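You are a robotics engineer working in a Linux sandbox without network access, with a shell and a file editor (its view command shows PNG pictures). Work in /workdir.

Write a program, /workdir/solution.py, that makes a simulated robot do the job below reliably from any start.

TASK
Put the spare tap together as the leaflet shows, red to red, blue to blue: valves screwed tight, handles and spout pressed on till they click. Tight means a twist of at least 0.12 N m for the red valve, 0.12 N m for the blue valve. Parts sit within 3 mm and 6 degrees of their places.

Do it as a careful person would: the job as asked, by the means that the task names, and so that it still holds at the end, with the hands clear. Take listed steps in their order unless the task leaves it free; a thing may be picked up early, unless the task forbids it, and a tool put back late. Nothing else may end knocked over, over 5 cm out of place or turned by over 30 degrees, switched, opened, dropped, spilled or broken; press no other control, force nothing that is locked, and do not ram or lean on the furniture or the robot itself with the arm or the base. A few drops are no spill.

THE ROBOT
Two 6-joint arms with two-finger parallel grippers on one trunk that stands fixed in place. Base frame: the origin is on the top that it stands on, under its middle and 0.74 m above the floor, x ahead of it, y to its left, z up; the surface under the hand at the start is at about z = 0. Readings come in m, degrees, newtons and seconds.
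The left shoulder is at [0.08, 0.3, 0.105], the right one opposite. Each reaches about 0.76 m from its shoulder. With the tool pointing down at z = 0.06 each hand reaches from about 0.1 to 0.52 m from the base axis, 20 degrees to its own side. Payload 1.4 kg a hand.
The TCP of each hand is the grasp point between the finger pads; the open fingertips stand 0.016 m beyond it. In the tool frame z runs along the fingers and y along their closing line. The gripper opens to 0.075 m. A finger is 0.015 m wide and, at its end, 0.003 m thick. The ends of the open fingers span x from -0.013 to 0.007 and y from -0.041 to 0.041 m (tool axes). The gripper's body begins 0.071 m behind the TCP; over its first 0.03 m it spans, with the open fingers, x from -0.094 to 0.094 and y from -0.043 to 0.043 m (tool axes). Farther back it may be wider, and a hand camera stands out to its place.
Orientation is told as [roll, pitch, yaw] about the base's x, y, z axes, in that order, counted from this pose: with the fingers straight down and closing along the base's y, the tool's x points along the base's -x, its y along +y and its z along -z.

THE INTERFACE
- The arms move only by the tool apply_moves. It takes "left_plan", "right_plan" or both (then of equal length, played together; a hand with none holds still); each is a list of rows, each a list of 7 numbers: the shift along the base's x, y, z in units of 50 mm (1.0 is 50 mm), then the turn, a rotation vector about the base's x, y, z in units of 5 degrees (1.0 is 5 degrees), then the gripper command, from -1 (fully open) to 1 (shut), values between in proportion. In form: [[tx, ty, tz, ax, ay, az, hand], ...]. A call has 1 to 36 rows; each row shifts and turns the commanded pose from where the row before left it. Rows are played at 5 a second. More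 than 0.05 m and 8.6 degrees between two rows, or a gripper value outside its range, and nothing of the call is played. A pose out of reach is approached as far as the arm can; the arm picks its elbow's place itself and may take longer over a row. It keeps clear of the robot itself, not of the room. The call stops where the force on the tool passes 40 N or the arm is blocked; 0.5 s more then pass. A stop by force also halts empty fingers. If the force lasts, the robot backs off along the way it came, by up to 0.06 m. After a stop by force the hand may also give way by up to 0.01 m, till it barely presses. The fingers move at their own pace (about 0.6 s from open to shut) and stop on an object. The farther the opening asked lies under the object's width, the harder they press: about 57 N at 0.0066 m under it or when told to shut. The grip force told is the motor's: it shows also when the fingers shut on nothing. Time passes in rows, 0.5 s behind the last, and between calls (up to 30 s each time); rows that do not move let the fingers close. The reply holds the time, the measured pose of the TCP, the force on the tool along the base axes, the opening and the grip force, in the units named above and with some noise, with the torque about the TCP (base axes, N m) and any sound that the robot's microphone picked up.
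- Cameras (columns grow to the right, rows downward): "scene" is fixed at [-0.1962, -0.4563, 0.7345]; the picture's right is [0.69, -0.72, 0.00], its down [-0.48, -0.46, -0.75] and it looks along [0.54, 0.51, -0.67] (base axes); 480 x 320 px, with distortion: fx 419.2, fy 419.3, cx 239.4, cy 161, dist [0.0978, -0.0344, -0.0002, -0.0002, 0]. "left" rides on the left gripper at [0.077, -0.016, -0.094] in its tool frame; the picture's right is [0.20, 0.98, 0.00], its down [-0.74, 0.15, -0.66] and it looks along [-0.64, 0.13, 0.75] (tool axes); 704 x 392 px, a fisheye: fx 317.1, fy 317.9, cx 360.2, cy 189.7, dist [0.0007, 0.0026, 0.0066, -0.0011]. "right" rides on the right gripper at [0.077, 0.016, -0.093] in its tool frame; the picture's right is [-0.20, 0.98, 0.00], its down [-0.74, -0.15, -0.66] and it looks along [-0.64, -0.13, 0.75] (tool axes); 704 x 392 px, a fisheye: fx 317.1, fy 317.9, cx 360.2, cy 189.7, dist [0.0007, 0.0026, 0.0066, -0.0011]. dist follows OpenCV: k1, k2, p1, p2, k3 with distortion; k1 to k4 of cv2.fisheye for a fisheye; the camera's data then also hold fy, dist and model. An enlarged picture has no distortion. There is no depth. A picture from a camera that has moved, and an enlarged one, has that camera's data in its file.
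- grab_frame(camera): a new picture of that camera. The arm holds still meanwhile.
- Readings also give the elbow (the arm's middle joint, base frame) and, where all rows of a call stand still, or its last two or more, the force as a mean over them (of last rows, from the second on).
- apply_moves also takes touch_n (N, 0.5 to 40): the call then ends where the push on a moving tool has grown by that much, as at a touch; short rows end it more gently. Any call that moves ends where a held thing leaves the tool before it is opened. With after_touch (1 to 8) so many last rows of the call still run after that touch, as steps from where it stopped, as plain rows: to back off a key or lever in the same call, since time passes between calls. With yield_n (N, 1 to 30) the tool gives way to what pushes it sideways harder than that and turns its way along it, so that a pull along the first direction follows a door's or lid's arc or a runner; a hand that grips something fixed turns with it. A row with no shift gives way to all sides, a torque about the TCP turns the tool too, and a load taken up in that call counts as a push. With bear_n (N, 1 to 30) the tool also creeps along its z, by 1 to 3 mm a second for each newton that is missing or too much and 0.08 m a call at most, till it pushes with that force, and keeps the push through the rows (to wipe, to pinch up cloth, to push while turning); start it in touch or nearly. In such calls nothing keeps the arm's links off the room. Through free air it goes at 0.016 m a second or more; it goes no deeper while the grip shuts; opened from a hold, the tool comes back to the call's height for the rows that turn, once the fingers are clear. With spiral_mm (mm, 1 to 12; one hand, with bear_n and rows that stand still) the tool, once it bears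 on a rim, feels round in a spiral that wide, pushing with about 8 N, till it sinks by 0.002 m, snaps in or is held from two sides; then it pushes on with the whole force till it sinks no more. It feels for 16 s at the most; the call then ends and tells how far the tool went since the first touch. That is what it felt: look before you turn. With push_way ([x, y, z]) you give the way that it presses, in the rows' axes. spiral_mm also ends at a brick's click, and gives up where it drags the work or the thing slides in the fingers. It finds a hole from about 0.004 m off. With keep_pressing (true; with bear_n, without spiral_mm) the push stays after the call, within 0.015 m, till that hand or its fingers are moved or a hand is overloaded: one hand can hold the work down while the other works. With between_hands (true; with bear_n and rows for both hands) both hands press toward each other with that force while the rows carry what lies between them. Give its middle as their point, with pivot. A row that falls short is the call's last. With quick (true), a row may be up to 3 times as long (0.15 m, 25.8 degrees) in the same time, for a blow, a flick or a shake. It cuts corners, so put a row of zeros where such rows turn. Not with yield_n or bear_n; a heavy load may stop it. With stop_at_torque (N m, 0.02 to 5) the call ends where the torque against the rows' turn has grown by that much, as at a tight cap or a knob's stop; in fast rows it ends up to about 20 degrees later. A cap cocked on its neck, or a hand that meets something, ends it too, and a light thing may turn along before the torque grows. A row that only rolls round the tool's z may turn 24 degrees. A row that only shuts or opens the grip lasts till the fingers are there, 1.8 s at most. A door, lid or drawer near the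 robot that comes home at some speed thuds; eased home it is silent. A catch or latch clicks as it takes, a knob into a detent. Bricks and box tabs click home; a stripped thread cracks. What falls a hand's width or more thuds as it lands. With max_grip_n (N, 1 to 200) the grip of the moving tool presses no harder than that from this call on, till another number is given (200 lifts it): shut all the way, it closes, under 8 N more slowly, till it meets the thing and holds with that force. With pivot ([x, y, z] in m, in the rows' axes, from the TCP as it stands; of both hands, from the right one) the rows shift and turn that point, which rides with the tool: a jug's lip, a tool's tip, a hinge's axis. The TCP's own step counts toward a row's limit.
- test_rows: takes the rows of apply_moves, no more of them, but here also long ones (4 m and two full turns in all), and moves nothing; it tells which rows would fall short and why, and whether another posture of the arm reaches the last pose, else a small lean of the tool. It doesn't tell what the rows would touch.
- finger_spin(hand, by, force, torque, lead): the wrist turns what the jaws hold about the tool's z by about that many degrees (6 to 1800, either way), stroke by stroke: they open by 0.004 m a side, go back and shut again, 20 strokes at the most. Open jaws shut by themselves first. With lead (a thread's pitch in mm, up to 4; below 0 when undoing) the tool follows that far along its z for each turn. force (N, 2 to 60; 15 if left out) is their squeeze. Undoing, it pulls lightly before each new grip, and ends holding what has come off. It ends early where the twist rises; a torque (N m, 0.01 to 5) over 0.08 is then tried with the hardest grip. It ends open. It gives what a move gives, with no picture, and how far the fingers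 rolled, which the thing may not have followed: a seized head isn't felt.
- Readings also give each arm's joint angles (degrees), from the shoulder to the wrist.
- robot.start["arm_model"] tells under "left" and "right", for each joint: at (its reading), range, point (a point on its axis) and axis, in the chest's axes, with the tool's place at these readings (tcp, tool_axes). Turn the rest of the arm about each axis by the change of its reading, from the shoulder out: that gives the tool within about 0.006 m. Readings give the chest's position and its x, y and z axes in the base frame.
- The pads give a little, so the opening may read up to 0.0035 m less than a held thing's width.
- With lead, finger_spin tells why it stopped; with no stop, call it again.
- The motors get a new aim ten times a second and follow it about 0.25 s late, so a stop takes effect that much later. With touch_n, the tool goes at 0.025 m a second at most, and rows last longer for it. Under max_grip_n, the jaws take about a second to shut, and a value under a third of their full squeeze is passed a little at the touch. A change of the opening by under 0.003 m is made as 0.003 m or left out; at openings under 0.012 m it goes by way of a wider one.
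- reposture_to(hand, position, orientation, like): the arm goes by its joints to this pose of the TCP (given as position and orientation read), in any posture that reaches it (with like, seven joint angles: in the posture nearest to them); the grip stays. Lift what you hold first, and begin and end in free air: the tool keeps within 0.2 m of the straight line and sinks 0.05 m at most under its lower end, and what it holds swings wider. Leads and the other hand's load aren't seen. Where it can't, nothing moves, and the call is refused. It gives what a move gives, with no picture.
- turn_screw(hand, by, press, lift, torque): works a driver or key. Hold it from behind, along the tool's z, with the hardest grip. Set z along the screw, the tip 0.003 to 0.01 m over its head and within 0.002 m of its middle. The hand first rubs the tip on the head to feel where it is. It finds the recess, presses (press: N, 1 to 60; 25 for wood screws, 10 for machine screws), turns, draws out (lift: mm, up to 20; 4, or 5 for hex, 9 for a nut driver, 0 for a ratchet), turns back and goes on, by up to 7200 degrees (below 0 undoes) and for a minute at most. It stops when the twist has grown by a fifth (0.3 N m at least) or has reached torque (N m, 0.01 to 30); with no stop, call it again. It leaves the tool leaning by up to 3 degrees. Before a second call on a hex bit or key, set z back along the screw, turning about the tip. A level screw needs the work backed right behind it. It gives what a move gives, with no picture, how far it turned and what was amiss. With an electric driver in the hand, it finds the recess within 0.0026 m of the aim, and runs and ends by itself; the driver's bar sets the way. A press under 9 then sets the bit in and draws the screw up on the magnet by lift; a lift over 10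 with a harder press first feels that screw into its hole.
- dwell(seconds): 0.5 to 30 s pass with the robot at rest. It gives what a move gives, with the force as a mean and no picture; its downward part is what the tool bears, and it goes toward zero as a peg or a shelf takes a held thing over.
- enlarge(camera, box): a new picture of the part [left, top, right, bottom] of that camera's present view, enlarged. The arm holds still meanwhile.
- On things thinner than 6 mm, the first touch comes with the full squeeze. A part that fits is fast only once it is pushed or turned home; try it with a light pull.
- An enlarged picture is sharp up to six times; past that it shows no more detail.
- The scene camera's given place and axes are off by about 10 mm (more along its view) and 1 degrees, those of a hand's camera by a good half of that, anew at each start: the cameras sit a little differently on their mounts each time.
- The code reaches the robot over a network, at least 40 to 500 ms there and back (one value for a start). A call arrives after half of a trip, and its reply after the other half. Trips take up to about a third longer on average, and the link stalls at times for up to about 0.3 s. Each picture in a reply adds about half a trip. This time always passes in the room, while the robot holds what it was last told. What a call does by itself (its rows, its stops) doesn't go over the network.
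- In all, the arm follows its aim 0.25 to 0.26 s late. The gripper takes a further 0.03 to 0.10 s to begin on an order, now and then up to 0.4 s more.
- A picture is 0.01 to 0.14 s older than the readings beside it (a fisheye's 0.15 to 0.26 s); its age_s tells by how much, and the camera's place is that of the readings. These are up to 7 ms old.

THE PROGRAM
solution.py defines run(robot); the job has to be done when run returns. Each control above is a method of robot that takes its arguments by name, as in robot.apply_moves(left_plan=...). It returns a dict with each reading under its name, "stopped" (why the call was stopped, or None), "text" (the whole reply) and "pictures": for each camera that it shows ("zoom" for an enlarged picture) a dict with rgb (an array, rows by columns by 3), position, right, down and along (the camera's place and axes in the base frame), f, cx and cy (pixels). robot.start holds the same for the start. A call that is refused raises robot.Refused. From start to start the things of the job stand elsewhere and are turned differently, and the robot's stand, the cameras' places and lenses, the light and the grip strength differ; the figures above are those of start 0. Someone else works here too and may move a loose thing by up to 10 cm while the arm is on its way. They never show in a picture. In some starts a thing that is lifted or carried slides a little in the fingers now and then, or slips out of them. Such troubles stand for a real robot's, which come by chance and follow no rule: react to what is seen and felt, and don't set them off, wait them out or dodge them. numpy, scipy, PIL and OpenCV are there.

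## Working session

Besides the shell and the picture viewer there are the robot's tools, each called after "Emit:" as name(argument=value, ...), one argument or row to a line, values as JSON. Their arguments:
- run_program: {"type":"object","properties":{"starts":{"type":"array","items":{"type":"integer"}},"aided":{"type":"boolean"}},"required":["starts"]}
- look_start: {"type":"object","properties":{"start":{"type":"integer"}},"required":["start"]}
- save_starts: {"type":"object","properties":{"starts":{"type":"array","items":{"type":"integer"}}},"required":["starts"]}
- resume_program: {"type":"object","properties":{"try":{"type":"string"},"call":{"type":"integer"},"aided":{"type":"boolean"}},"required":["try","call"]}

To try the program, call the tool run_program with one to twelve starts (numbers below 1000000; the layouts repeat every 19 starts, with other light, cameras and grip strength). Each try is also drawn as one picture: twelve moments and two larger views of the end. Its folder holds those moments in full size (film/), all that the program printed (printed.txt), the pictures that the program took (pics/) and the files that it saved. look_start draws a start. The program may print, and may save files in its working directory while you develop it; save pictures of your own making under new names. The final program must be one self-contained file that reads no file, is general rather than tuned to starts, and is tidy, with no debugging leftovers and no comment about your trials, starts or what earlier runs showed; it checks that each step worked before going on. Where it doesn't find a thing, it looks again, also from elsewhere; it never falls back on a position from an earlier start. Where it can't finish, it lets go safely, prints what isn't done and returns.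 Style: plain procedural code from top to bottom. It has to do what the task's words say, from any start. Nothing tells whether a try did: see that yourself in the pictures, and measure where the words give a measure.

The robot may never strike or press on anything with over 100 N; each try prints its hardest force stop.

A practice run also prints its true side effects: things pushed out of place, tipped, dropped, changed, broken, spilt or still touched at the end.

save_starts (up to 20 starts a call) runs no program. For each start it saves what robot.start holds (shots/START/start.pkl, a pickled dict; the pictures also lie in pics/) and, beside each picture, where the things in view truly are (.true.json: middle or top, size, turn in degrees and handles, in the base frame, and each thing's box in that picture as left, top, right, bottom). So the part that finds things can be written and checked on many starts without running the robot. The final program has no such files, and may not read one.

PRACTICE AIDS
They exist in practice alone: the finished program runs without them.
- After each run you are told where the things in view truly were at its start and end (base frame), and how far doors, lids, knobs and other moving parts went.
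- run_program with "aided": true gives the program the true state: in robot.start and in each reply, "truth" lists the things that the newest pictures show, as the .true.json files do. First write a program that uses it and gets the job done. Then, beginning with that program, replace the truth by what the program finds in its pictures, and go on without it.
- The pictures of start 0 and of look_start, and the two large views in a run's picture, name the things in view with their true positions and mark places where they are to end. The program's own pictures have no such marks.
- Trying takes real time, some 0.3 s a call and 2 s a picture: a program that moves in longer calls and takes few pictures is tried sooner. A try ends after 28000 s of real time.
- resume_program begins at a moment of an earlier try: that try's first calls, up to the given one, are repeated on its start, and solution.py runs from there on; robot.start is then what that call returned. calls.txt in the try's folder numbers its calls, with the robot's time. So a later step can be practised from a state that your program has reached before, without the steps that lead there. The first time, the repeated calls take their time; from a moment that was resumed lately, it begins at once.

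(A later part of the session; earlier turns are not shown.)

```bash
cd /workdir; cat src/c_vision.py src/d_arm.py
```

```text
# ---------------------------------------------------------------- fitting shapes to pictures

def prepare(cam, cast=None):
    """Adds log brightness and colour, the colours counted from the table's grey unless their cast is given."""
    L = np.log(cv2.GaussianBlur(cam["rgb"].astype(np.float32), (0, 0), 0.7) + 12)
    red, yellow = L[..., 0] - L[..., 1], L[..., 1] - L[..., 2]
    v, u = np.mgrid[:L.shape[0], :L.shape[1]]
    cam["blind"] = np.hypot(u - cam["c"][0], v - cam["c"][1]) > (1.09 * cam["f"][0] if cam["fisheye"] else 1e4)
    cam["hidden"] = cam["blind"]
    if cast is None:
        X = on_level(cam, np.dstack([u, v])[::6, ::6], 0)
        table = (np.abs(X[..., 0] - 0.22) < 0.26) & (np.abs(X[..., 1]) < 0.65) & (v[::6, ::6] < 0.6 * len(v))
        grey = (np.abs(red) < 0.3) & (np.abs(yellow) < 0.25) & ~cam["blind"]
        pick = grey[::6, ::6] & (table | (table.sum() < 300))
        cast = [np.median(channel[::6, ::6][pick]) if pick.any() else 0 for channel in (red, yellow)]
    cam.update(cast=cast, red=red - cast[0], yellow=yellow - cast[1], light=L.mean(2))
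    cam["features"] = np.dstack([cam["light"], 1.4 * cam["red"], 1.6 * cam["yellow"]])
    return cam


def sample(image, uv):
    uv = np.asarray(uv, np.float32)
    pts = uv.reshape(-1, 2)
    pts = np.pad(pts, ((0, -len(pts) % 512 + 512), (0, 0))).reshape(-1, 512, 2)
    out = cv2.remap(np.asarray(image, np.float32), pts, None, cv2.INTER_LINEAR, borderMode=cv2.BORDER_REPLICATE)
    return out.reshape(-1, *image.shape[2:])[:uv.size // 2].reshape(uv.shape[:-1] + image.shape[2:])


def shows(cam, uv):
    h, w = cam["hidden"].shape
    u, v = np.clip(uv[..., 0], 0, w - 1).round().astype(int), np.clip(uv[..., 1], 0, h - 1).round().astype(int)
    return (u > 2) & (u < w - 3) & (v > 2) & (v < h - 3) & ~cam["hidden"][v, u]


def hull_mask(cam, X, grow=0):
    """The pixels that the convex hull of some points covers."""
    mask = np.zeros(cam["hidden"].shape, np.uint8)
    X = X[unit(X - cam["T"][:3, 3]) @ cam["T"][:3, 2] > 0.1]
    if len(X) > 2:
        hull = cv2.convexHull(np.clip(project(cam, X), -9000, 9000).round().astype(np.int32))
        cv2.fillConvexPoly(mask, hull, 1)
        if grow:
            cv2.polylines(mask, [hull], True, 1, 2 * int(grow) + 1)
    return mask > 0


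def model_mask(cam, model, T, grow=2):
    mask = np.zeros(cam["hidden"].shape, bool)
    eye = apply(inv(T), cam["T"][:3, 3])
    for solid in model:
        X = apply(T, outline([solid], eye, 0.004)[0]) if solid["kind"] != "lathe" or len(solid["rings"]) else None
        if solid["kind"] == "lathe":
            X = apply(T, outline([{**solid, "rings": solid["profile"]}], eye, 0.003)[0])
        if solid["kind"] == "bow":
            X = X.reshape(2, -1, 3)
            for k in range(0, X.shape[1] - 1, 4):
                mask |= hull_mask(cam, X[:, k:k + 6].reshape(-1, 3), grow)
        else:
            mask |= hull_mask(cam, X, grow)
    return mask


def hand_mask(cam, tool, gap):
    tip = [(6.5, 0, 16.5), (6.5, 2.5, 16.5), (-6, 0, 17.3), (-6, 2.5, 17), (7.6, 6.5, -13), (7.6, 0, -13), (-32, 0.5, -13)]
    root = [(7.6, 6.5, -13), (7.6, 0, -13), (-32, 0.5, -13), (8, 21.5, -49), (7, 25.5, -56), (7, 25.5, -69),
            (7, 1, -69), (-75, 2, -60), (-75, 25, -69)]
    mask = np.zeros(cam["hidden"].shape, bool)
    for s in (-1, 1):
        for points in (tip, root):
            mask |= hull_mask(cam, apply(tool, (np.array(points) * MM + [0, gap / 2, 0]) * [1, s, 1]), 3)
    for y in np.arange(-66, 66, 12):
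        corners = [(x, y + d, z) for x in (8, -30) for d in (0, 12) for z in (-59, -85)]
        mask |= hull_mask(cam, apply(tool, np.array(corners) * MM), 3)
    return mask


def edges_in(cam, model, T, pixels=4):
    eye = apply(inv(T), cam["T"][:3, 3])
    X, D = outline(model, eye, pixels * norm(eye) / cam["f"][0])
    ok = shows(cam, project(cam, apply(T, X)))
    ok[ok] = in_sight(model, X[ok], eye)
    ok[ok] = in_sight(cam.get("screen", ()), apply(T, X[ok]), cam["T"][:3, 3], SIGHT_STEPS[2:])
    return X[ok], D[ok]


def with_normals(cam, T, X, D):
    uv = project(cam, apply(T, X))
    t = unit(project(cam, apply(T, X + D * 1e-4)) - uv)
    return uv, np.stack([-t[..., 1], t[..., 0]], -1)


def nearest_edges(cam, uv, n, sigma):
    """For each point, the offset along its normal to the likeliest edge, and a weight from 0 to 1."""
    reach = np.ceil(2.5 * sigma) + 2
    s = np.arange(-reach, reach + 0.01, 0.5)
    line = uv[:, None] + n[:, None] * s[:, None]
    profile = sum(sample(cam["features"], line + k * n[:, None, ::-1] * [1, -1]) for k in (-1.2, 0, 1.2)) / 3
    G = norm(profile[:, 2:] - profile[:, :-2], axis=-1) * shows(cam, line[:, 1:-1])
    a, b, c = G[:, :-2], G[:, 1:-1], G[:, 2:]
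    w = (b >= a) * (b > c) * (a > 0) * (c > 0) * b ** 2 / (b ** 2 + 0.06 ** 2) * np.exp(-0.5 * (s[2:-2] / sigma) ** 2)
    best = np.arange(len(w)), w.argmax(1)
    fine = 0.25 * (a - c) / np.minimum(a - 2 * b + c, -1e-9)
    return s[2:-2][best[1]] + np.clip(fine[best], -0.5, 0.5), w[best]


def fit(cams, model, T, spread, sigmas=(5, 3.5, 2.5, 1.5, 1.1), prior=None):
    """Moves a shape till its edges lie on those in the pictures.

    spread is how far it may shift along and turn about its own axes from the prior pose.
    Gives the pose, the share of its edges that were found, and the information matrix of the pose."""
    prior, stiff = T if prior is None else prior, 1 / np.array(spread, float) ** 2
    for sigma in sigmas:
        seen = [(cam, *edges_in(cam, model, T)) for cam in cams]
        for _ in range(3):
            H, g, weights = np.zeros((6, 6)), np.zeros(6), [np.zeros(3)]
            for cam, X, D in seen:
                if len(X) < 3:
                    continue
                uv, n = with_normals(cam, T, X, D)
                d, w = nearest_edges(cam, uv, n, sigma)
                J = ((project(cam, apply(T @ NUDGES, X)) - uv) * n).sum(-1) / 1e-5
                H += J * w @ J.T / sigma ** 2
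                g += J * w @ d / sigma ** 2
                weights.append(w)
            T = T @ twist(np.linalg.solve(H + np.diag(stiff), g - stiff * untwist(inv(prior) @ T)))
    return T, np.concatenate(weights).mean(), H


NUDGES = np.array([twist(x) for x in np.eye(6) * 1e-5])


def edge_field(cam, blur):
    """Edge directions as doubled angles, their lengths near 1 on a clear edge."""
    if ("field", blur) not in cam:
        F = cv2.GaussianBlur(cam["features"], (0, 0), blur)
        gx, gy = cv2.Sobel(F, -1, 1, 0) / 8, cv2.Sobel(F, -1, 0, 1) / 8
        xx, xy, yy = (gx * gx).sum(2), (gx * gy).sum(2), (gy * gy).sum(2)
        cam["field", blur] = np.dstack([xx - yy, 2 * xy]) / (xx + yy + (0.05 / (0.5 + blur)) ** 2)[..., None]
    return cam["field", blur]


def edge_scores(cam, uv, n, blur):
    field = sample(edge_field(cam, blur), uv)
    return (field[..., 0] * (n[..., 0] ** 2 - n[..., 1] ** 2) + field[..., 1] * 2 * n[..., 0] * n[..., 1]) * shows(cam, uv)


def slide(cam, model, T, reach):
    """How well a shape's edges agree at best, and its pose then, turned about the camera by up to reach pixels."""
    X, D = edges_in(cam, model, T, 4)
    if len(X) < 8:
        return 0.0, T
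    uv, n = with_normals(cam, T, X, D)
    steps = np.arange(-reach, reach + 1, 2.0)
    shifts = np.stack(np.meshgrid(steps, steps), -1).reshape(-1, 2)
    score = edge_scores(cam, uv + shifts[:, None], n, 1.5).mean(1) - 0.05 * (shifts ** 2).sum(1) / reach ** 2
    R = swing(*rays(cam, uv.mean(0) + np.array([[0, 0], shifts[score.argmax()]])))
    return score.max() * len(X) / (len(X) + 6), frame(cam["T"][:3, 3] - R @ cam["T"][:3, 3], R) @ T


# ---------------------------------------------------------------- finding things

GRID = np.array([-0.06, -0.86]), np.array([0.70, 0.90])


def from_above(cam, image, z, cell):
    """An image spread over the level z, zero where the camera doesn't see it, and the cells' places."""
    x, y = np.meshgrid(*(np.arange(a, b, cell) for a, b in zip(*GRID)), indexing="ij")
    X = np.dstack([x, y, 0 * x + z])
    uv = project(cam, X)
    return sample(image, uv) * (shows(cam, uv) & (unit(X - cam["T"][:3, 3])[..., 2] < -0.4)), X


def is_wood(cam):
    return (cam["yellow"] > 0.2) & (cam["yellow"] < 0.65) & (cam["red"] > 0.1) & (cam["red"] < 0.6)


def boards(cam, half, z, count):
    """The likeliest poses of a wooden board of that size whose top is at z."""
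    cell = 0.005
    wood, X = from_above(cam, is_wood(cam) * 2.0 - 1, z, cell)
    offsets = np.stack(np.meshgrid(*[np.arange(-33, 34) * cell] * 2, indexing="ij"), -1)
    yaws, scores = np.arange(-90, 90, 5) * DEG, []
    for yaw in yaws:
        out = (np.abs(offsets @ about(2, yaw)[:2, :2]) - half).max(-1)
        kernel = ((out < 0) - 0.6 * ((out > 0.004) & (out < 0.02))) / (out < 0).sum()
        scores.append(cv2.filter2D(wood + 0.4 * np.abs(wood), -1, kernel, borderType=cv2.BORDER_CONSTANT))
    scores, found = np.array(scores), []
    for _ in range(count):
        k, i, j = np.unravel_index(scores.argmax(), scores.shape)
        if scores[k, i, j] > 0.3:
            found.append(flat(*X[i, j, :2], yaws[k]))
        scores[:, norm(X - X[i, j], axis=-1) < 0.05] = 0
    return found


ANY_POSE = [0.03] * 3 + [6 * DEG] * 3


def fit_anyhow(cam, model, T, reach=24):
    T, _, _ = fit([cam], model, slide(cam, model, T, reach)[1], [0.02] * 3 + [4 * DEG] * 3, (7, 5, 3.5))
    return fit([cam], model, T, ANY_POSE, (3.5, 2.5, 1.5, 1.1))


# ---------------------------------------------------------------- the arms

DOWN = np.diag([-1.0, 1.0, -1.0])
UPPER_ARM, FOREARM, FOREARM_BEND, WRIST_LINK = 0.264, 0.2523, 13.75 * DEG, 0.074
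WRIST_TO_TCP = np.array([0.0436, 0.0, 0.1665])
# Joints: heading, shoulder, elbow, wrist pitch, wrist sway, roll.
LOWEST = np.array([-140, -60, 30, -86, -84, -116]) * DEG
HIGHEST = np.array([140, 110, 160, 87, 84, 116]) * DEG
OPEN = 0.075


def arm_base(hand):
    return np.array([0.06, 0.3 * SIDE[hand], 0.0])


def chain(hand, q):
    """Shoulder, elbow, wrist pitch joint and tool frame for any array of postures."""
    heading, a, b, c, sway, roll = np.moveaxis(q, -1, 0)
    out = np.stack([np.cos(heading), np.sin(heading), 0 * heading], -1)

    def link(length, lean):
        return length * (out * np.sin(lean)[..., None] + UP * np.cos(lean)[..., None])

    shoulder = arm_base(hand) + 0.02 * out + 0.105 * UP
    elbow = shoulder + link(UPPER_ARM, a)
    wrist = elbow + link(FOREARM, a + b - FOREARM_BEND)
    R = about(2, heading) @ about(1, a + b + c - np.pi) @ about(0, sway) @ DOWN @ about(2, roll)
    return shoulder, elbow, wrist, frame(wrist + link(WRIST_LINK, a + b + c) + R @ WRIST_TO_TCP, R)


def forward(hand, q):
    return chain(hand, q)[3]


def inverse(hand, T):
    """Postures for any array of tool frames; the elbow comes out straight where they are too far."""
    R = T[..., :3, :3]
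    W = T[..., :3, 3] - R @ WRIST_TO_TCP - arm_base(hand)
    heading = np.arctan2(W[..., 1], W[..., 0])
    A = about(2, -heading) @ R
    x, z = A[..., 0], A[..., 2]
    lean = wrap(np.arctan2(z[..., 0], z[..., 2]) - 2.0) + 2.0
    u = np.hypot(W[..., 0], W[..., 1]) - 0.02 - WRIST_LINK * np.sin(lean)
    v = W[..., 2] - 0.105 - WRIST_LINK * np.cos(lean)
    bend = np.arccos(np.clip((u * u + v * v - UPPER_ARM ** 2 - FOREARM ** 2) / (2 * UPPER_ARM * FOREARM), -1, 1))
    a = np.arctan2(u, v) - np.arctan2(FOREARM * np.sin(bend), UPPER_ARM + FOREARM * np.cos(bend))
    x0 = -about(1, lean - np.pi)[..., 0]
    roll = np.arctan2((np.cross(x0, x) * z).sum(-1), (x0 * x).sum(-1))
    b = bend + FOREARM_BEND
    return np.stack([heading, a, b, lean - a - b, np.arcsin(np.clip(z[..., 1], -1, 1)), roll], -1)


def within_limits(q):
    return np.clip(q, LOWEST + 4 * DEG, HIGHEST - 4 * DEG)


def joint_room(q):
    return np.minimum(q - LOWEST, HIGHEST - q).min(-1)


# ---------------------------------------------------------------- keeping clear

# Balls (x, y, z, radius in mm) that fill a finger, y from its pad, and the rest of the hand.
FINGER_BALLS = np.array([
    (4.5, 1.2, 15, 1.5), (-4.5, 1.2, 15.5, 1.5), (4.5, 2, 8, 2.2), (-3, 2, 8, 2.2), (-11, 2, 8, 2.2),
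    (4, 2.5, 0, 3), (-7, 2.5, 0, 3), (-18, 2.5, 0, 3), (3, 3.5, -12, 4), (-12, 3.5, -12, 4), (-27, 3.5, -12, 4),
    (0, 6, -26, 7), (-18, 6, -26, 7), (-36, 6, -26, 7), (-3, 9, -41, 10), (-26, 9, -41, 10), (-48, 9, -41, 10),
    (-5, 12, -59, 13), (-31, 12, -59, 13), (-57, 12, -59, 13), (-83, 12, -61, 13)]) * MM
BODY_BALLS = np.array(
    [(x, y, -77, 15) for x in (-7, -44, -81) for y in (-30, 0, 30)]
    + [(-82, 0, -97, 18), (-44, 0, -100, 31), (-44, 0, -132, 33), (-44, 0, -168, 40)]) * MM
CAMERA_BALLS = np.array([(5, 3, -116, 9), (25, 6, -112, 9), (45, 10, -108, 9), (64, 13, -104, 9), (85, 17, -100, 21)]) * MM


def hand_balls(hand, gap, load=None):
    """Balls round a hand and its load, the roomier the farther they are from the grasp point."""
    finger = FINGER_BALLS + [0, gap / 2, 0, 0]
    balls = np.vstack([finger, finger * [1, -1, 1, 1], BODY_BALLS, CAMERA_BALLS * [1, -SIDE[hand], 1, 1]])
    balls[:, 3] += 0.03 * np.maximum(-balls[:, 2], 0)
    return balls if load is None else np.vstack([balls, load])


def link_balls(shoulder, elbow, wrist, tool):
    """Balls round the upper arm, the forearm and the sway motor, which stands out along its axis."""
    t = np.linspace(0, 1, 6)[:, None]
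    sway = tool[..., :3, 3] - tool[..., :3, :3] @ WRIST_TO_TCP
    motor = sway + 0.06 * unit(np.cross(sway - wrist, np.cross(elbow - shoulder, wrist - elbow)))
    upper = shoulder[..., None, :] * (1 - t) + elbow[..., None, :] * t
    fore = elbow[..., None, :] * (1 - t[1:]) + wrist[..., None, :] * t[1:]
    return (np.concatenate([upper, fore, np.stack([(wrist + motor) / 2, motor], -2)], -2),
            np.array([50, 40, 36, 36, 40, 48, 52, 48, 42, 40, 42, 38, 38]) * MM)


def block(T, half, round_by=0.0, padding=0.0):
    """An obstacle: a box, rounded about its z and padded all over; with no half width it is a cylinder."""
    return inv(T), np.array(half, float), round_by, padding, T[:3, 3], norm(half) + round_by + padding


def drum(T, radius, bottom, top):
    return block(T @ frame([0, 0, (bottom + top) / 2 * MM]), (0, 0, (top - bottom) / 2 * MM), radius * MM)


def rod(a, b, radius):
    return block(frame((a + b) / 2, swing(UP, b - a + 1e-6)), (0, 0, norm(b - a) / 2), 0.0, radius)


def room_to(blocks, X, radii):
    """The smallest distance from balls to the obstacles, for each leading index of X; 0.1 stands for far."""
    room = np.full(X.shape[:-2], 0.1)
    low, high = X.reshape(-1, 3).min(0), X.reshape(-1, 3).max(0)
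    for to_local, half, round_by, padding, centre, size in blocks:
        if norm(centre - np.clip(centre, low, high)) > size + 0.08:
            continue
        d = np.abs(X @ to_local[:3, :3].T + to_local[:3, 3]) - half
        x, y, z = d[..., 0], d[..., 1], d[..., 2]
        r = np.sqrt(np.maximum(x, 0) ** 2 + np.maximum(y, 0) ** 2) + np.minimum(np.maximum(x, y), 0) - round_by
        d = np.sqrt(np.maximum(r, 0) ** 2 + np.maximum(z, 0) ** 2) + np.minimum(np.maximum(r, z), 0)
        room = np.minimum(room, (d - radii).min(-1) - padding)
    return room


def clearance(arm, q, balls, blocks, at_table=False):
    """How far a hand and its arm are from the obstacles and the table; at_table lets the fingers come down to it."""
    hand = arm["hand"]
    shoulder, elbow, wrist, T = chain(hand, q + deflection(hand, arm["errors"], q, 0))
    X = apply(T @ twist(arm["errors"][11:]), balls[:, :3])
    links, radii = link_balls(shoulder, elbow, wrist, T)
    room = np.minimum(room_to(blocks, X, balls[:, 3]), room_to(blocks, links[..., 2:, :], radii[2:]))
    room = np.minimum(room, links[..., -1, 2] - radii[-1])
    far = balls[:, 2] < -0.035
    heights = X[..., 2] - balls[:, 3]
    room = np.minimum(room, heights[..., far].min(-1) if at_table else 0.55 * heights.min(-1))
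    big = balls[:, 3] > 0.012
    own = np.concatenate([links[..., :7, :], shoulder[..., None, :] * [1, 1, 0.4]], -2)
    gaps = norm(X[..., big, None, :] - own[..., None, :, :], axis=-1) - balls[big, 3, None] - np.r_[0.062, radii[1:7], 0.062]
    gaps = gaps.min((-1, -2))
    return np.minimum(room, np.where(gaps > 0.01, 1.0, gaps - 0.002))


def between(q0, q1, step=3 * DEG):
    return np.linspace(q0, q1, int(np.abs(q1 - q0).max() / step) + 2)


CHANCE = np.random.default_rng(0)


def find_path(arm, q0, q1, balls, blocks, margin=0.025):
    """Postures to pass through from q0 to q1: straight if that is clear, else by two growing trees."""
    hand, ends = arm["hand"], np.array([q0, q1])
    places = forward(hand, ends)[:, :3, 3]
    at_ends = clearance(arm, ends, balls, blocks)
    at_ends = np.minimum(0.75 * at_ends, at_ends - 0.002)

    def clear(a, b):
        q = between(a, b)
        away = norm(forward(hand, q)[:, None, :3, 3] - places, axis=-1)
        return (clearance(arm, q, balls, blocks) > np.minimum((at_ends + 0.12 * away).min(1), margin)).all()

    if clear(q0, q1):
        return [q0, q1]
    trees = [[[q0]], [[q1]]]
    for tree, T in zip(trees, forward(hand, ends)):
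        for q in inverse(hand, np.array([way(T, distance) for way in (raised, backed) for distance in (0.04, 0.1)])):
            if joint_room(q) > 0 and clear(tree[0][0], q):
                tree.append(tree[0] + [q])
    for trial in range(700):
        spread = min(0.15 + trial / 400, 0.8) * np.array([0.6, 1, 1, 1.2, 1, 1])
        aim = q0 + (q1 - q0) * CHANCE.random() + CHANCE.normal(size=6) * spread - np.array([0, 0.7, 0.5, 0, 0, 0]) * spread
        aim = within_limits(aim)
        reached = []
        for tree in trees:
            branch = min(tree, key=lambda b: norm(b[-1] - aim))
            for part in (1, 0.3, 0.1):
                q = branch[-1] + (aim - branch[-1]) * part
                if clear(branch[-1], q):
                    tree.append(branch + [q])
                    if part == 1:
                        reached.append(tree[-1])
                    break
        if len(reached) == 2:
            return shortened(hand, reached[0] + reached[1][-2::-1], clear)
    raise Trouble(f"no clear way for the {hand} arm")


def shortened(hand, path, clear):
    """Cuts a path's corners and pulls it taut, as far as it stays clear."""
    def length(q):
        return norm(np.diff(q, axis=0), axis=1).sum() + 8 * norm(np.diff(forward(hand, q)[:, :3, 3], axis=0), axis=1).sum()

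    short = [path[0]]
    while len(path) > 1:
        k = next(k for k in range(len(path) - 1, 0, -1) if k == 1 or clear(path[0], path[k]))
        short += [(path[0] + path[k]) / 2, path[k]]
        path = path[k:]
    for k in CHANCE.integers(1, len(short) - 1, 600):
        a, old, b = short[k - 1:k + 2]
        new = within_limits(old + ((a + b) / 2 - old) * CHANCE.random() + CHANCE.normal(size=6) * 0.1 * CHANCE.random())
        if length(np.array([a, new, b])) < length(np.array([a, old, b])) - 0.002 and clear(a, new) and clear(new, b):
            short[k] = new
    return short


def rows_through(frames, grip, pace):
    """Rows for apply_moves that lead through a close sequence of tool frames; pace is a share of the top speed, for all steps or each."""
    cost = np.array([max(norm(b[:3, 3] - a[:3, 3]) / 0.045, norm(rvec(b[:3, :3] @ a[:3, :3].T)) / (8.2 * DEG)) + 1e-6
                     for a, b in zip(frames[:-1], frames[1:])]) / pace
    total = np.r_[0, np.cumsum(cost)]
    rows, last = [], frames[0]
    for s in np.linspace(0, total[-1], int(np.ceil(total[-1])) + 1)[1:]:
        k = min(np.searchsorted(total, s), len(cost)) - 1
        a, b, t = frames[k], frames[k + 1], (s - total[k]) / cost[k]
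        T = frame(a[:3, 3] + t * (b[:3, 3] - a[:3, 3]), rot(t * rvec(b[:3, :3] @ a[:3, :3].T)) @ a[:3, :3])
        rows.append([*((T[:3, 3] - last[:3, 3]) / 0.05), *(rvec(T[:3, :3] @ last[:3, :3].T) / (5 * DEG)), grip])
        last = T
    return [[float(v) for v in row] for row in rows]
```

```bash
cd /workdir; cat src/e_calib.py src/f_find.py
```

```text
# ---------------------------------------------------------------- where the hands truly are

# An arm's errors: joint zeros (6), sag per N m (4), play in the joints (1), seat of the hand (6).
USUAL_ERRORS = np.r_[[0] * 6, 0.11, 0.22, 0.3, 0.0, 0.1, [0] * 6] * DEG
ERROR_SPREAD = np.r_[np.array([1, 1, 1.5, 2, 1.5, 1.5, 0.04, 0.12, 0.3, 0.5, 0.12]) * DEG, [1.2 * MM] * 3, [0.4 * DEG] * 3]
SIGHTING_NOISE = np.diag(np.r_[[0.8 * MM] * 3, [0.15 * DEG] * 3] ** 2)


def weight_torques(hand, q):
    """Roughly what the arm's own weight puts on its shoulder, elbow, wrist pitch and wrist sway."""
    shoulder, elbow, wrist, T = chain(hand, q)
    sway = T[..., :3, 3] - T[..., :3, :3] @ WRIST_TO_TCP
    grip = T[..., :3, 3] + T[..., :3, :3] @ [-0.03, 0, -0.11]
    masses = [((shoulder + elbow) / 2, 1.2), ((elbow + wrist) / 2, 1.0), ((wrist + sway) / 2, 0.45), (grip, 1.0)]
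    plane = about(2, q[..., 0]) @ about(1, q[..., 1:4].sum(-1) - np.pi)
    joints = [(shoulder, plane[..., 1]), (elbow, plane[..., 1]), (wrist, plane[..., 1]), (sway, plane[..., 0])]
    return np.stack([sum((np.cross(at - point, -9.8 * mass * UP) * axis).sum(-1) for at, mass in masses[k:])
                     for k, (point, axis) in enumerate(joints)], -1)


def deflection(hand, errors, q, slack):
    sag = np.zeros(q.shape)
    sag[..., 1:5] = errors[6:10] * weight_torques(hand, q)
    return errors[:6] + sag - errors[10] * slack


def true_tool(hand, errors, q, slack):
    return forward(hand, q + deflection(hand, errors, q, slack)) @ twist(errors[11:])


def motor_posture(arm, T):
    """What the motors have to read for the hand to be truly at T, play left aside."""
    q = inverse(arm["hand"], T @ inv(twist(arm["errors"][11:])))
    guess = q - deflection(arm["hand"], arm["errors"], q, 0)
    return q - deflection(arm["hand"], arm["errors"], guess, 0)


def camera_mount(hand, cams):
    """The camera's true seat on the hand, from the open fingers in pictures whose poses are in the tool frame."""
    model = finger_edges(hand, OPEN)
    X, D = edges_in(cams[0], model, np.eye(4), 7)
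    n = with_normals(cams[0], np.eye(4), X, D)[1]
    steps = np.arange(-24, 24.1, 1.2) * MM
    shifts = np.stack(np.meshgrid(steps, steps, steps), -1).reshape(-1, 3)
    shifts = shifts[norm(shifts, axis=1) < 0.03]
    uv = project(cams[0], X + shifts[:, None])
    score = np.mean([edge_scores(cam, uv, n, 1.5).mean(1) for cam in cams], 0) - 100 * (shifts ** 2).sum(1)
    T = frame(shifts[score.argmax()])
    T = fit(cams, model, T, [0.01] * 3 + [0.4 * DEG] * 3, (3, 2, 1.5, 1.1), prior=np.eye(4))[0]
    return inv(T) @ cams[0]["T"]


def note_sighting(job, cam, T, H):
    arm = job["arms"][cam["hand"]]
    weight = np.linalg.cholesky(inv(inv(0.3 * H + np.eye(6)) + SIGHTING_NOISE)).T
    arm["sightings"].append((cam["q"], cam["slack"], inv(T) @ cam["tool"], weight))


def calibrate(job):
    """Finds the tap's place and both arms' errors that explain all sightings of the tap."""
    arms, n = list(job["arms"].values()), len(USUAL_ERRORS)
    seen = [[np.array(column) for column in zip(*arm["sightings"])] for arm in arms]

    def misfits(x):
        out = [x[3:]]
        for arm, sightings, scaled in zip(arms, seen, x[3:].reshape(2, n)):
            if sightings:
                q, slack, tool_from_tap, weight = sightings
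                tool = true_tool(arm["hand"], USUAL_ERRORS + scaled * ERROR_SPREAD, q, slack)
                misfit = weight @ untwist(tool_from_tap @ inv(tool) @ flat(*x[:3]))[..., None]
                out.append((misfit / (1 + (misfit ** 2).sum(1, keepdims=True) / 20) ** 0.4).ravel())
        return np.concatenate(out)

    x = np.r_[job["tap"][:2, 3], yaw_of(job["tap"]), np.ravel([(a["errors"] - USUAL_ERRORS) / ERROR_SPREAD for a in arms])]
    x = least_squares(misfits, x, x_scale=np.r_[0.01, 0.01, 0.02, np.ones(2 * n)], max_nfev=25, ftol=1e-4).x
    change, job["tap"] = flat(*x[:3]) @ inv(job["tap"]), flat(*x[:3])
    for poses in (job["parts"], job["things"]):
        poses.update({name: change @ T for name, T in poses.items()})
    for arm, scaled in zip(arms, x[3:].reshape(2, n)):
        arm["errors"] = USUAL_ERRORS + scaled * ERROR_SPREAD


def aim_camera(job, cam):
    """Sets a picture's pose by the best present knowledge of its arm."""
    arm = job["arms"][cam["hand"]]
    cam["tool"] = true_tool(cam["hand"], arm["errors"], cam["q"], cam["slack"])
    cam["T"] = cam["tool"] @ arm["mount"]
    cam["hidden"] = cam["blind"] | hand_mask(cam, cam["tool"], cam["gap"])
    return cam


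def stands_level(T, within=0.04):
    return abs(T[2, 3]) < within and angle_between(T[:3, 2], UP) < within * 4


def in_view(cam, model, T):
    """The share of a shape's edges that lie in the picture."""
    X = outline(model, apply(inv(T), cam["T"][:3, 3]), 0.004)[0]
    return shows(cam, project(cam, apply(T, X))).mean()


def red_to_the_left(cam, T):
    """The tap's pose, turned so that the post with the red band is on its y axis."""
    band = 0.0202 * about(2, np.arange(0, 360, 10) * DEG)[..., 0] + [0, 0, 0.065]
    redness = [sample(tint(cam, "red") - tint(cam, "blue"), project(cam, apply(T, band + [0, y, 0]))).sum() for y in (0.078, -0.078)]
    return T if redness[0] >= redness[1] else T @ flat(0, 0, np.pi)


def find_tap(job, cams):
    """Finds the tap in the pictures and calibrates the arms by it."""
    tried = []
    for cam in cams:
        for T in boards(cam, TAP_BOARD[:2], TAP_BOARD[2], 3):
            if in_view(cam, TAP, T) > 0.6:
                T, quality, _ = fit_anyhow(cam, TAP, T)
                if stands_level(T):
                    tried.append((quality, red_to_the_left(cam, T)))
    if not tried or max(quality for quality, _ in tried) < 0.5:
        raise Trouble("the tap isn't in sight")
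    quality, T = max(tried, key=lambda found: found[0])
    job["tap"] = flat(*T[:2, 3], yaw_of(T))
    for reach, share in ((50, 0.9), (24, 0.8)):
        for arm in job["arms"].values():
            arm["sightings"] = []
        for cam in cams:
            if in_view(cam, TAP, job["tap"]) > 0.4:
                T, found, H = fit_anyhow(cam, TAP, job["tap"], reach)
                if found > share * min(quality, 0.65):
                    note_sighting(job, cam, T, H)
        calibrate(job)
        for cam in cams:
            aim_camera(job, cam)


# ---------------------------------------------------------------- finding the loose things

def tint(cam, colour):
    """How much each pixel looks like brass, red or blue, from 0 to 1."""
    if colour not in cam:
        red, yellow = cam["red"], cam["yellow"]
        value = {"brass": (yellow - 0.5) / 0.25, "red": (red - 0.3 - 0.5 * np.maximum(yellow, 0)) / 0.25,
                 "blue": (-yellow - 0.4 * red - 0.12) / 0.25}[colour]
        cam[colour] = np.clip(value, 0, 1) * ~cam["blind"]
    return cam[colour]


def blobs(cam, mask, z, smallest, largest):
    """Middles at height z of the patches in a mask whose area (square mm) is within the limits."""
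    _, _, stats, middles = cv2.connectedComponentsWithStats((mask & ~cam["hidden"]).astype(np.uint8))
    X = on_level(cam, middles[1:], z)
    area = stats[1:, cv2.CC_STAT_AREA] * (norm(X - cam["T"][:3, 3], axis=1) / cam["f"][0] / MM) ** 2
    return [p for p in X[(area > smallest) & (area < largest)] if on_free_table(cam, p)]


def on_free_table(cam, p):
    u, v = np.clip(project(cam, p).round().astype(int), 0, np.array(cam["hidden"].shape[::-1]) - 1)
    return (GRID[0] < p[:2]).all() and (p[:2] < GRID[1]).all() and unit(p - cam["T"][:3, 3])[2] < -0.35 \
        and not cam["taken"][v, u]


def mark_taken(job, cam):
    """Notes the pixels in which no loose part is to be expected: the leaflet and the robot's feet."""
    cam["taken"] = np.zeros(cam["hidden"].shape, bool)
    if "leaflet" in job["things"]:
        cam["taken"] |= model_mask(cam, LEAFLET, job["things"]["leaflet"], 0)
    cam["taken"] |= model_mask(cam, [lathe((0, 0, 0), [(55, 0), (55, 70)]), lathe((0, 0, 0), [(25, 0), (25, 400)])], np.eye(4))
    for hand in HANDS:
        cam["taken"] |= model_mask(cam, [box((0, 0, 0), (42, 105, 3)), box((0, 0, 60), (42, 45, 60))], frame(arm_base(hand)))


def on_its_side(x, y, yaw, lean=6 * DEG):
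    """A valve that lies with its middle at x, y and its stem toward yaw."""
    return flat(x, y, yaw, 0.012) @ frame(R=about(1, 90 * DEG + lean)) @ frame([0, 0, -0.031])


def on_table(T, z=0.0):
    return flat(*T[:2, 3], yaw_of(T), z)


def valves_in(cam):
    body = [(0, y, z) for y in (-6, 0, 6) for z in (9, 16, 23, 30)] + [(0, 0, z) for z in range(41, 61, 3)]
    beside = [(0, y, z) for y in (-9, 9) for z in (46, 52, 58)] + [(0, y, z) for y in (-17, 17) for z in (8, 28)]
    points = np.array(body + beside + [(0, 0, -6), (0, 0, 68)]) * MM
    weights = np.r_[np.ones(len(body)), -np.ones(len(beside) + 2)] / len(body)
    marks = np.array([(x, y, z) for x in (-6, 0) for y in (-6, 0, 6) for z in (1, 3, 36)]) * MM
    shifts, yaws = np.arange(-14, 15, 2) * MM, np.arange(0, 360, 10) * DEG
    brass = cv2.morphologyEx((tint(cam, "brass") > 0.5).astype(np.uint8), cv2.MORPH_CLOSE, np.ones((3, 3))) > 0
    found = []
    for p in blobs(cam, brass, 0.012, 150, 1500):
        T = on_its_side(*np.meshgrid(p[0] + shifts, p[1] + shifts, yaws)).reshape(-1, 4, 4)
        score = sample(tint(cam, "brass"), project(cam, apply(T, points))) @ weights
        at_marks = project(cam, apply(T, marks))
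        marked = {colour: sample(tint(cam, colour), at_marks).mean(1) for colour in COLOURS}
        k = (score + 0.5 * np.maximum(*marked.values())).argmax()
        colour = max(COLOURS, key=lambda c: marked[c][k])
        if score[k] > 0.45:
            found.append({"T": T[k], "colour": colour, "score": score[k] * min(1.0, 0.2 + 4 * marked[colour][k])})
    return found


def handles_in(cam):
    found = []
    for colour in COLOURS:
        for p in blobs(cam, tint(cam, colour) > 0.5, 0.026, 90, 480):
            around = project(cam, p + 0.016 * about(2, np.arange(0, 360, 15) * DEG)[..., 0])
            if sample(tint(cam, "brass") + tint(cam, colour), around).mean() < 0.06:
                score, T = max((slide(cam, HANDLE, flat(*p[:2], yaw), 2) for yaw in np.arange(0, 90, 9) * DEG),
                               key=lambda pair: pair[0])
                found.append({"T": on_table(T), "colour": colour, "score": 0.4 + score})
    return found


def shrouds_in(cam):
    """Looks for the dark hole in a shroud's top, with bare grey table round about."""
    circle = about(2, np.arange(0, 360, 22.5) * DEG)[..., 0]
    width = int(0.016 * cam["f"][0] / max(cam["T"][2, 3] - 0.027, 0.05)) | 1
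    light = cv2.GaussianBlur(cam["light"], (0, 0), width / 14)
    hollow = cv2.morphologyEx(light, cv2.MORPH_BLACKHAT, cv2.getStructuringElement(cv2.MORPH_ELLIPSE, (width, width)))
    v, u = np.nonzero((hollow > 0.25) & (light == cv2.erode(light, np.ones((5, 5)))) & ~cam["hidden"])
    steps = np.arange(-3, 4) * MM
    nearby = np.stack(np.meshgrid(steps, steps, 0), -1).reshape(-1, 1, 3)
    found = []
    for p in on_level(cam, np.c_[u, v], 0.027):
        if not on_free_table(cam, p):
            continue
        hole, top = (sample(cam["light"], project(cam, p + nearby + r * circle)) for r in (0.003, 0.008))
        contrast = np.percentile(top, 30, axis=1) - hole.mean(1)
        p = p + nearby[contrast.argmax(), 0]
        around = project(cam, np.vstack([p + r * circle for r in (0.011, 0.03, 0.04)]))
        light, red, yellow = (sample(cam[name], around) for name in ("light", "red", "yellow"))
        grey = (np.abs(red) < 0.12) & (np.abs(yellow) < 0.15)
        even = np.abs(light[16:] - np.median(light[16:])) < 0.25
        if contrast.max() > 0.2 and grey[:16].mean() > 0.7 and (grey[16:] & even).mean() > 0.5:
            score, T = slide(cam, SHROUD, flat(*p[:2]), 2)
            found.append({"T": flat(*p[:2]), "colour": None, "score": min(contrast.max(), 0.6) + score})
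    return [one for one in found if one is max((other for other in found if apart(one["T"], other["T"]) < 0.02),
                                               key=lambda other: other["score"])]


FINDERS = {"valve": valves_in, "handle": handles_in, "shroud": shrouds_in}
MIDDLES = {"valve": frame([0, 0, 0.031]), "handle": frame([0, 0, 0.014]), "shroud": frame([0, 0, 0.014]),
           "spout": frame([0.04, 0, 0.07])}
COLOURS = ("red", "blue")


def agreed(job, cams, kind):
    """The things of one kind on which the pictures agree, the surest first."""
    seen = [{**one, "at": one["T"] @ MIDDLES[kind]} for cam in cams for one in FINDERS[kind](cam)]
    seen = [one for one in seen if room_to(fixtures(job), one["at"][None, :3, 3], 0.0) > 0]
    found = []
    while seen:
        best = max(seen, key=lambda one: one["score"])
        same = [one for one in seen if apart(one["at"], best["at"]) < 0.025]
        seen = [one for one in seen if apart(one["at"], best["at"]) >= 0.025]
        views = sum(shows(cam, project(cam, best["at"][:3, 3] + 0.02 * np.r_[np.eye(3), -np.eye(3)])).all()
                    and on_free_table(cam, best["at"][:3, 3]) for cam in cams)
        votes = sum(one["score"] for one in same if one["colour"] == best["colour"])
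        middle = np.average([one["at"][:3, 3] for one in same], 0, [one["score"] ** 2 for one in same])
        found.append({**best, "T": shifted(best["T"], middle - best["at"][:3, 3]),
                      "score": votes / (max(views, len(same)) + 1) ** 0.7})
    return sorted(found, key=lambda one: -one["score"])


def find_board(job, cams, model):
    """The pose of a wooden block other than the tap's board, or None."""
    half, tried = model[0]["half"], []
    for cam in cams:
        for T in boards(cam, half[:2], 2 * half[2], 3):
            if room_to(fixtures(job), raised(T, 0.01)[None, :3, 3], 0.0) > 0.02 and on_free_table(cam, T[:3, 3]):
                for turn in (0, np.pi)[:len(model)]:
                    fitted, quality, _ = fit([cam], model, T @ flat(0, 0, turn), ON_TABLE, (7, 5, 3, 1.5))
                    tried.append((quality * in_view(cam, model, fitted) ** 0.5, on_table(fitted)))
    scores = [sum(q ** 4 for q, B in tried if apart(A, B) < 0.015) * quality for quality, A in tried]
    return tried[np.argmax(scores)][1] if tried and tried[np.argmax(scores)][0] > 0.5 else None


ON_TABLE = [0.02, 0.02, 0.003, 0.7 * DEG, 0.7 * DEG, 8 * DEG]


def find_leaflet(cams):
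    """The pose of the leaflet's easel: paper that is lighter and warmer than what lies round it."""
    rim = [(0, y, 0, 1) for y in np.linspace(-0.19, 0.19, 10)]
    rim += [(s, side * 0.209, -side, 0) for side in (-1, 1) for s in np.linspace(0.02, 0.2, 6)]
    slope = np.array([0.5, 0, 0.866])
    edge, inward = (np.array([s * slope + [0, y, 0] for s, y in pairs])
                    for pairs in ([r[:2] for r in rim], [(r[3], r[2]) for r in rim]))
    T = flat(*np.meshgrid(np.arange(0.36, 0.58, 0.008), np.arange(-0.45, 0.5, 0.008), np.arange(-9, 10, 3) * DEG)).reshape(-1, 4, 4)
    score = 0
    for cam in cams:
        paper = cv2.dilate(cam["light"] + 2 * np.minimum(cam["yellow"], 0.12), np.ones((3, 3)))
        a, b = (project(cam, apply(T, edge + s * inward)) for s in (0.008, -0.012))
        score += (np.clip(sample(paper, a) - sample(paper, b), -0.3, 0.3) * (shows(cam, a) & shows(cam, b))).sum(1)
    return on_table(fit(cams, LEAFLET, T[score.argmax()], ON_TABLE, (7, 5, 3))[0])


def find_spout(cams, holder):
    """The spout that stands in the hole at one end of its holder."""
    poses = [holder @ flat(x, 0, yaw, 0.027) for x in (-0.07, 0.07) for yaw in np.arange(0, 360, 10) * DEG]
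    cams = [cam for cam in cams if in_view(cam, HOLDER, holder) > 0.4]
    scores = [sum(slide(cam, SPOUT, T, 6)[0] ** 2 for cam in cams) for T in poses]
    T, quality, _ = fit(cams, SPOUT, poses[np.argmax(scores)], [0.005, 0.005, 0.002, 2 * DEG, 2 * DEG, 8 * DEG], (5, 3.5, 2.5))
    return T, quality


def fixtures(job):
    """Obstacles for the tap, the holder and the other job's kit."""
    things, blocks = job["things"], [block(job["tap"], TAP_BOARD)]
    if "holder" in things:
        blocks.append(block(things["holder"], (0.1, 0.04, 0.027)))
    if "kit" in things:
        blocks += [block(things["kit"] @ flat(*at), half) for at, half in KIT]
    return blocks


KIT = [((0, 0), (0.075, 0.035, 0.027)), ((-0.04, 0), (0.012, 0.012, 0.063)), ((-0.13, 0), (0.016, 0.016, 0.023)),
       ((0.027, -0.032, 60 * DEG), (0.046, 0.013, 0.17)), ((0.05, 0.375), (0.21, 0.3, 0.105)), ((0.25, 0.26), (0.12, 0.3, 0.27))]
```

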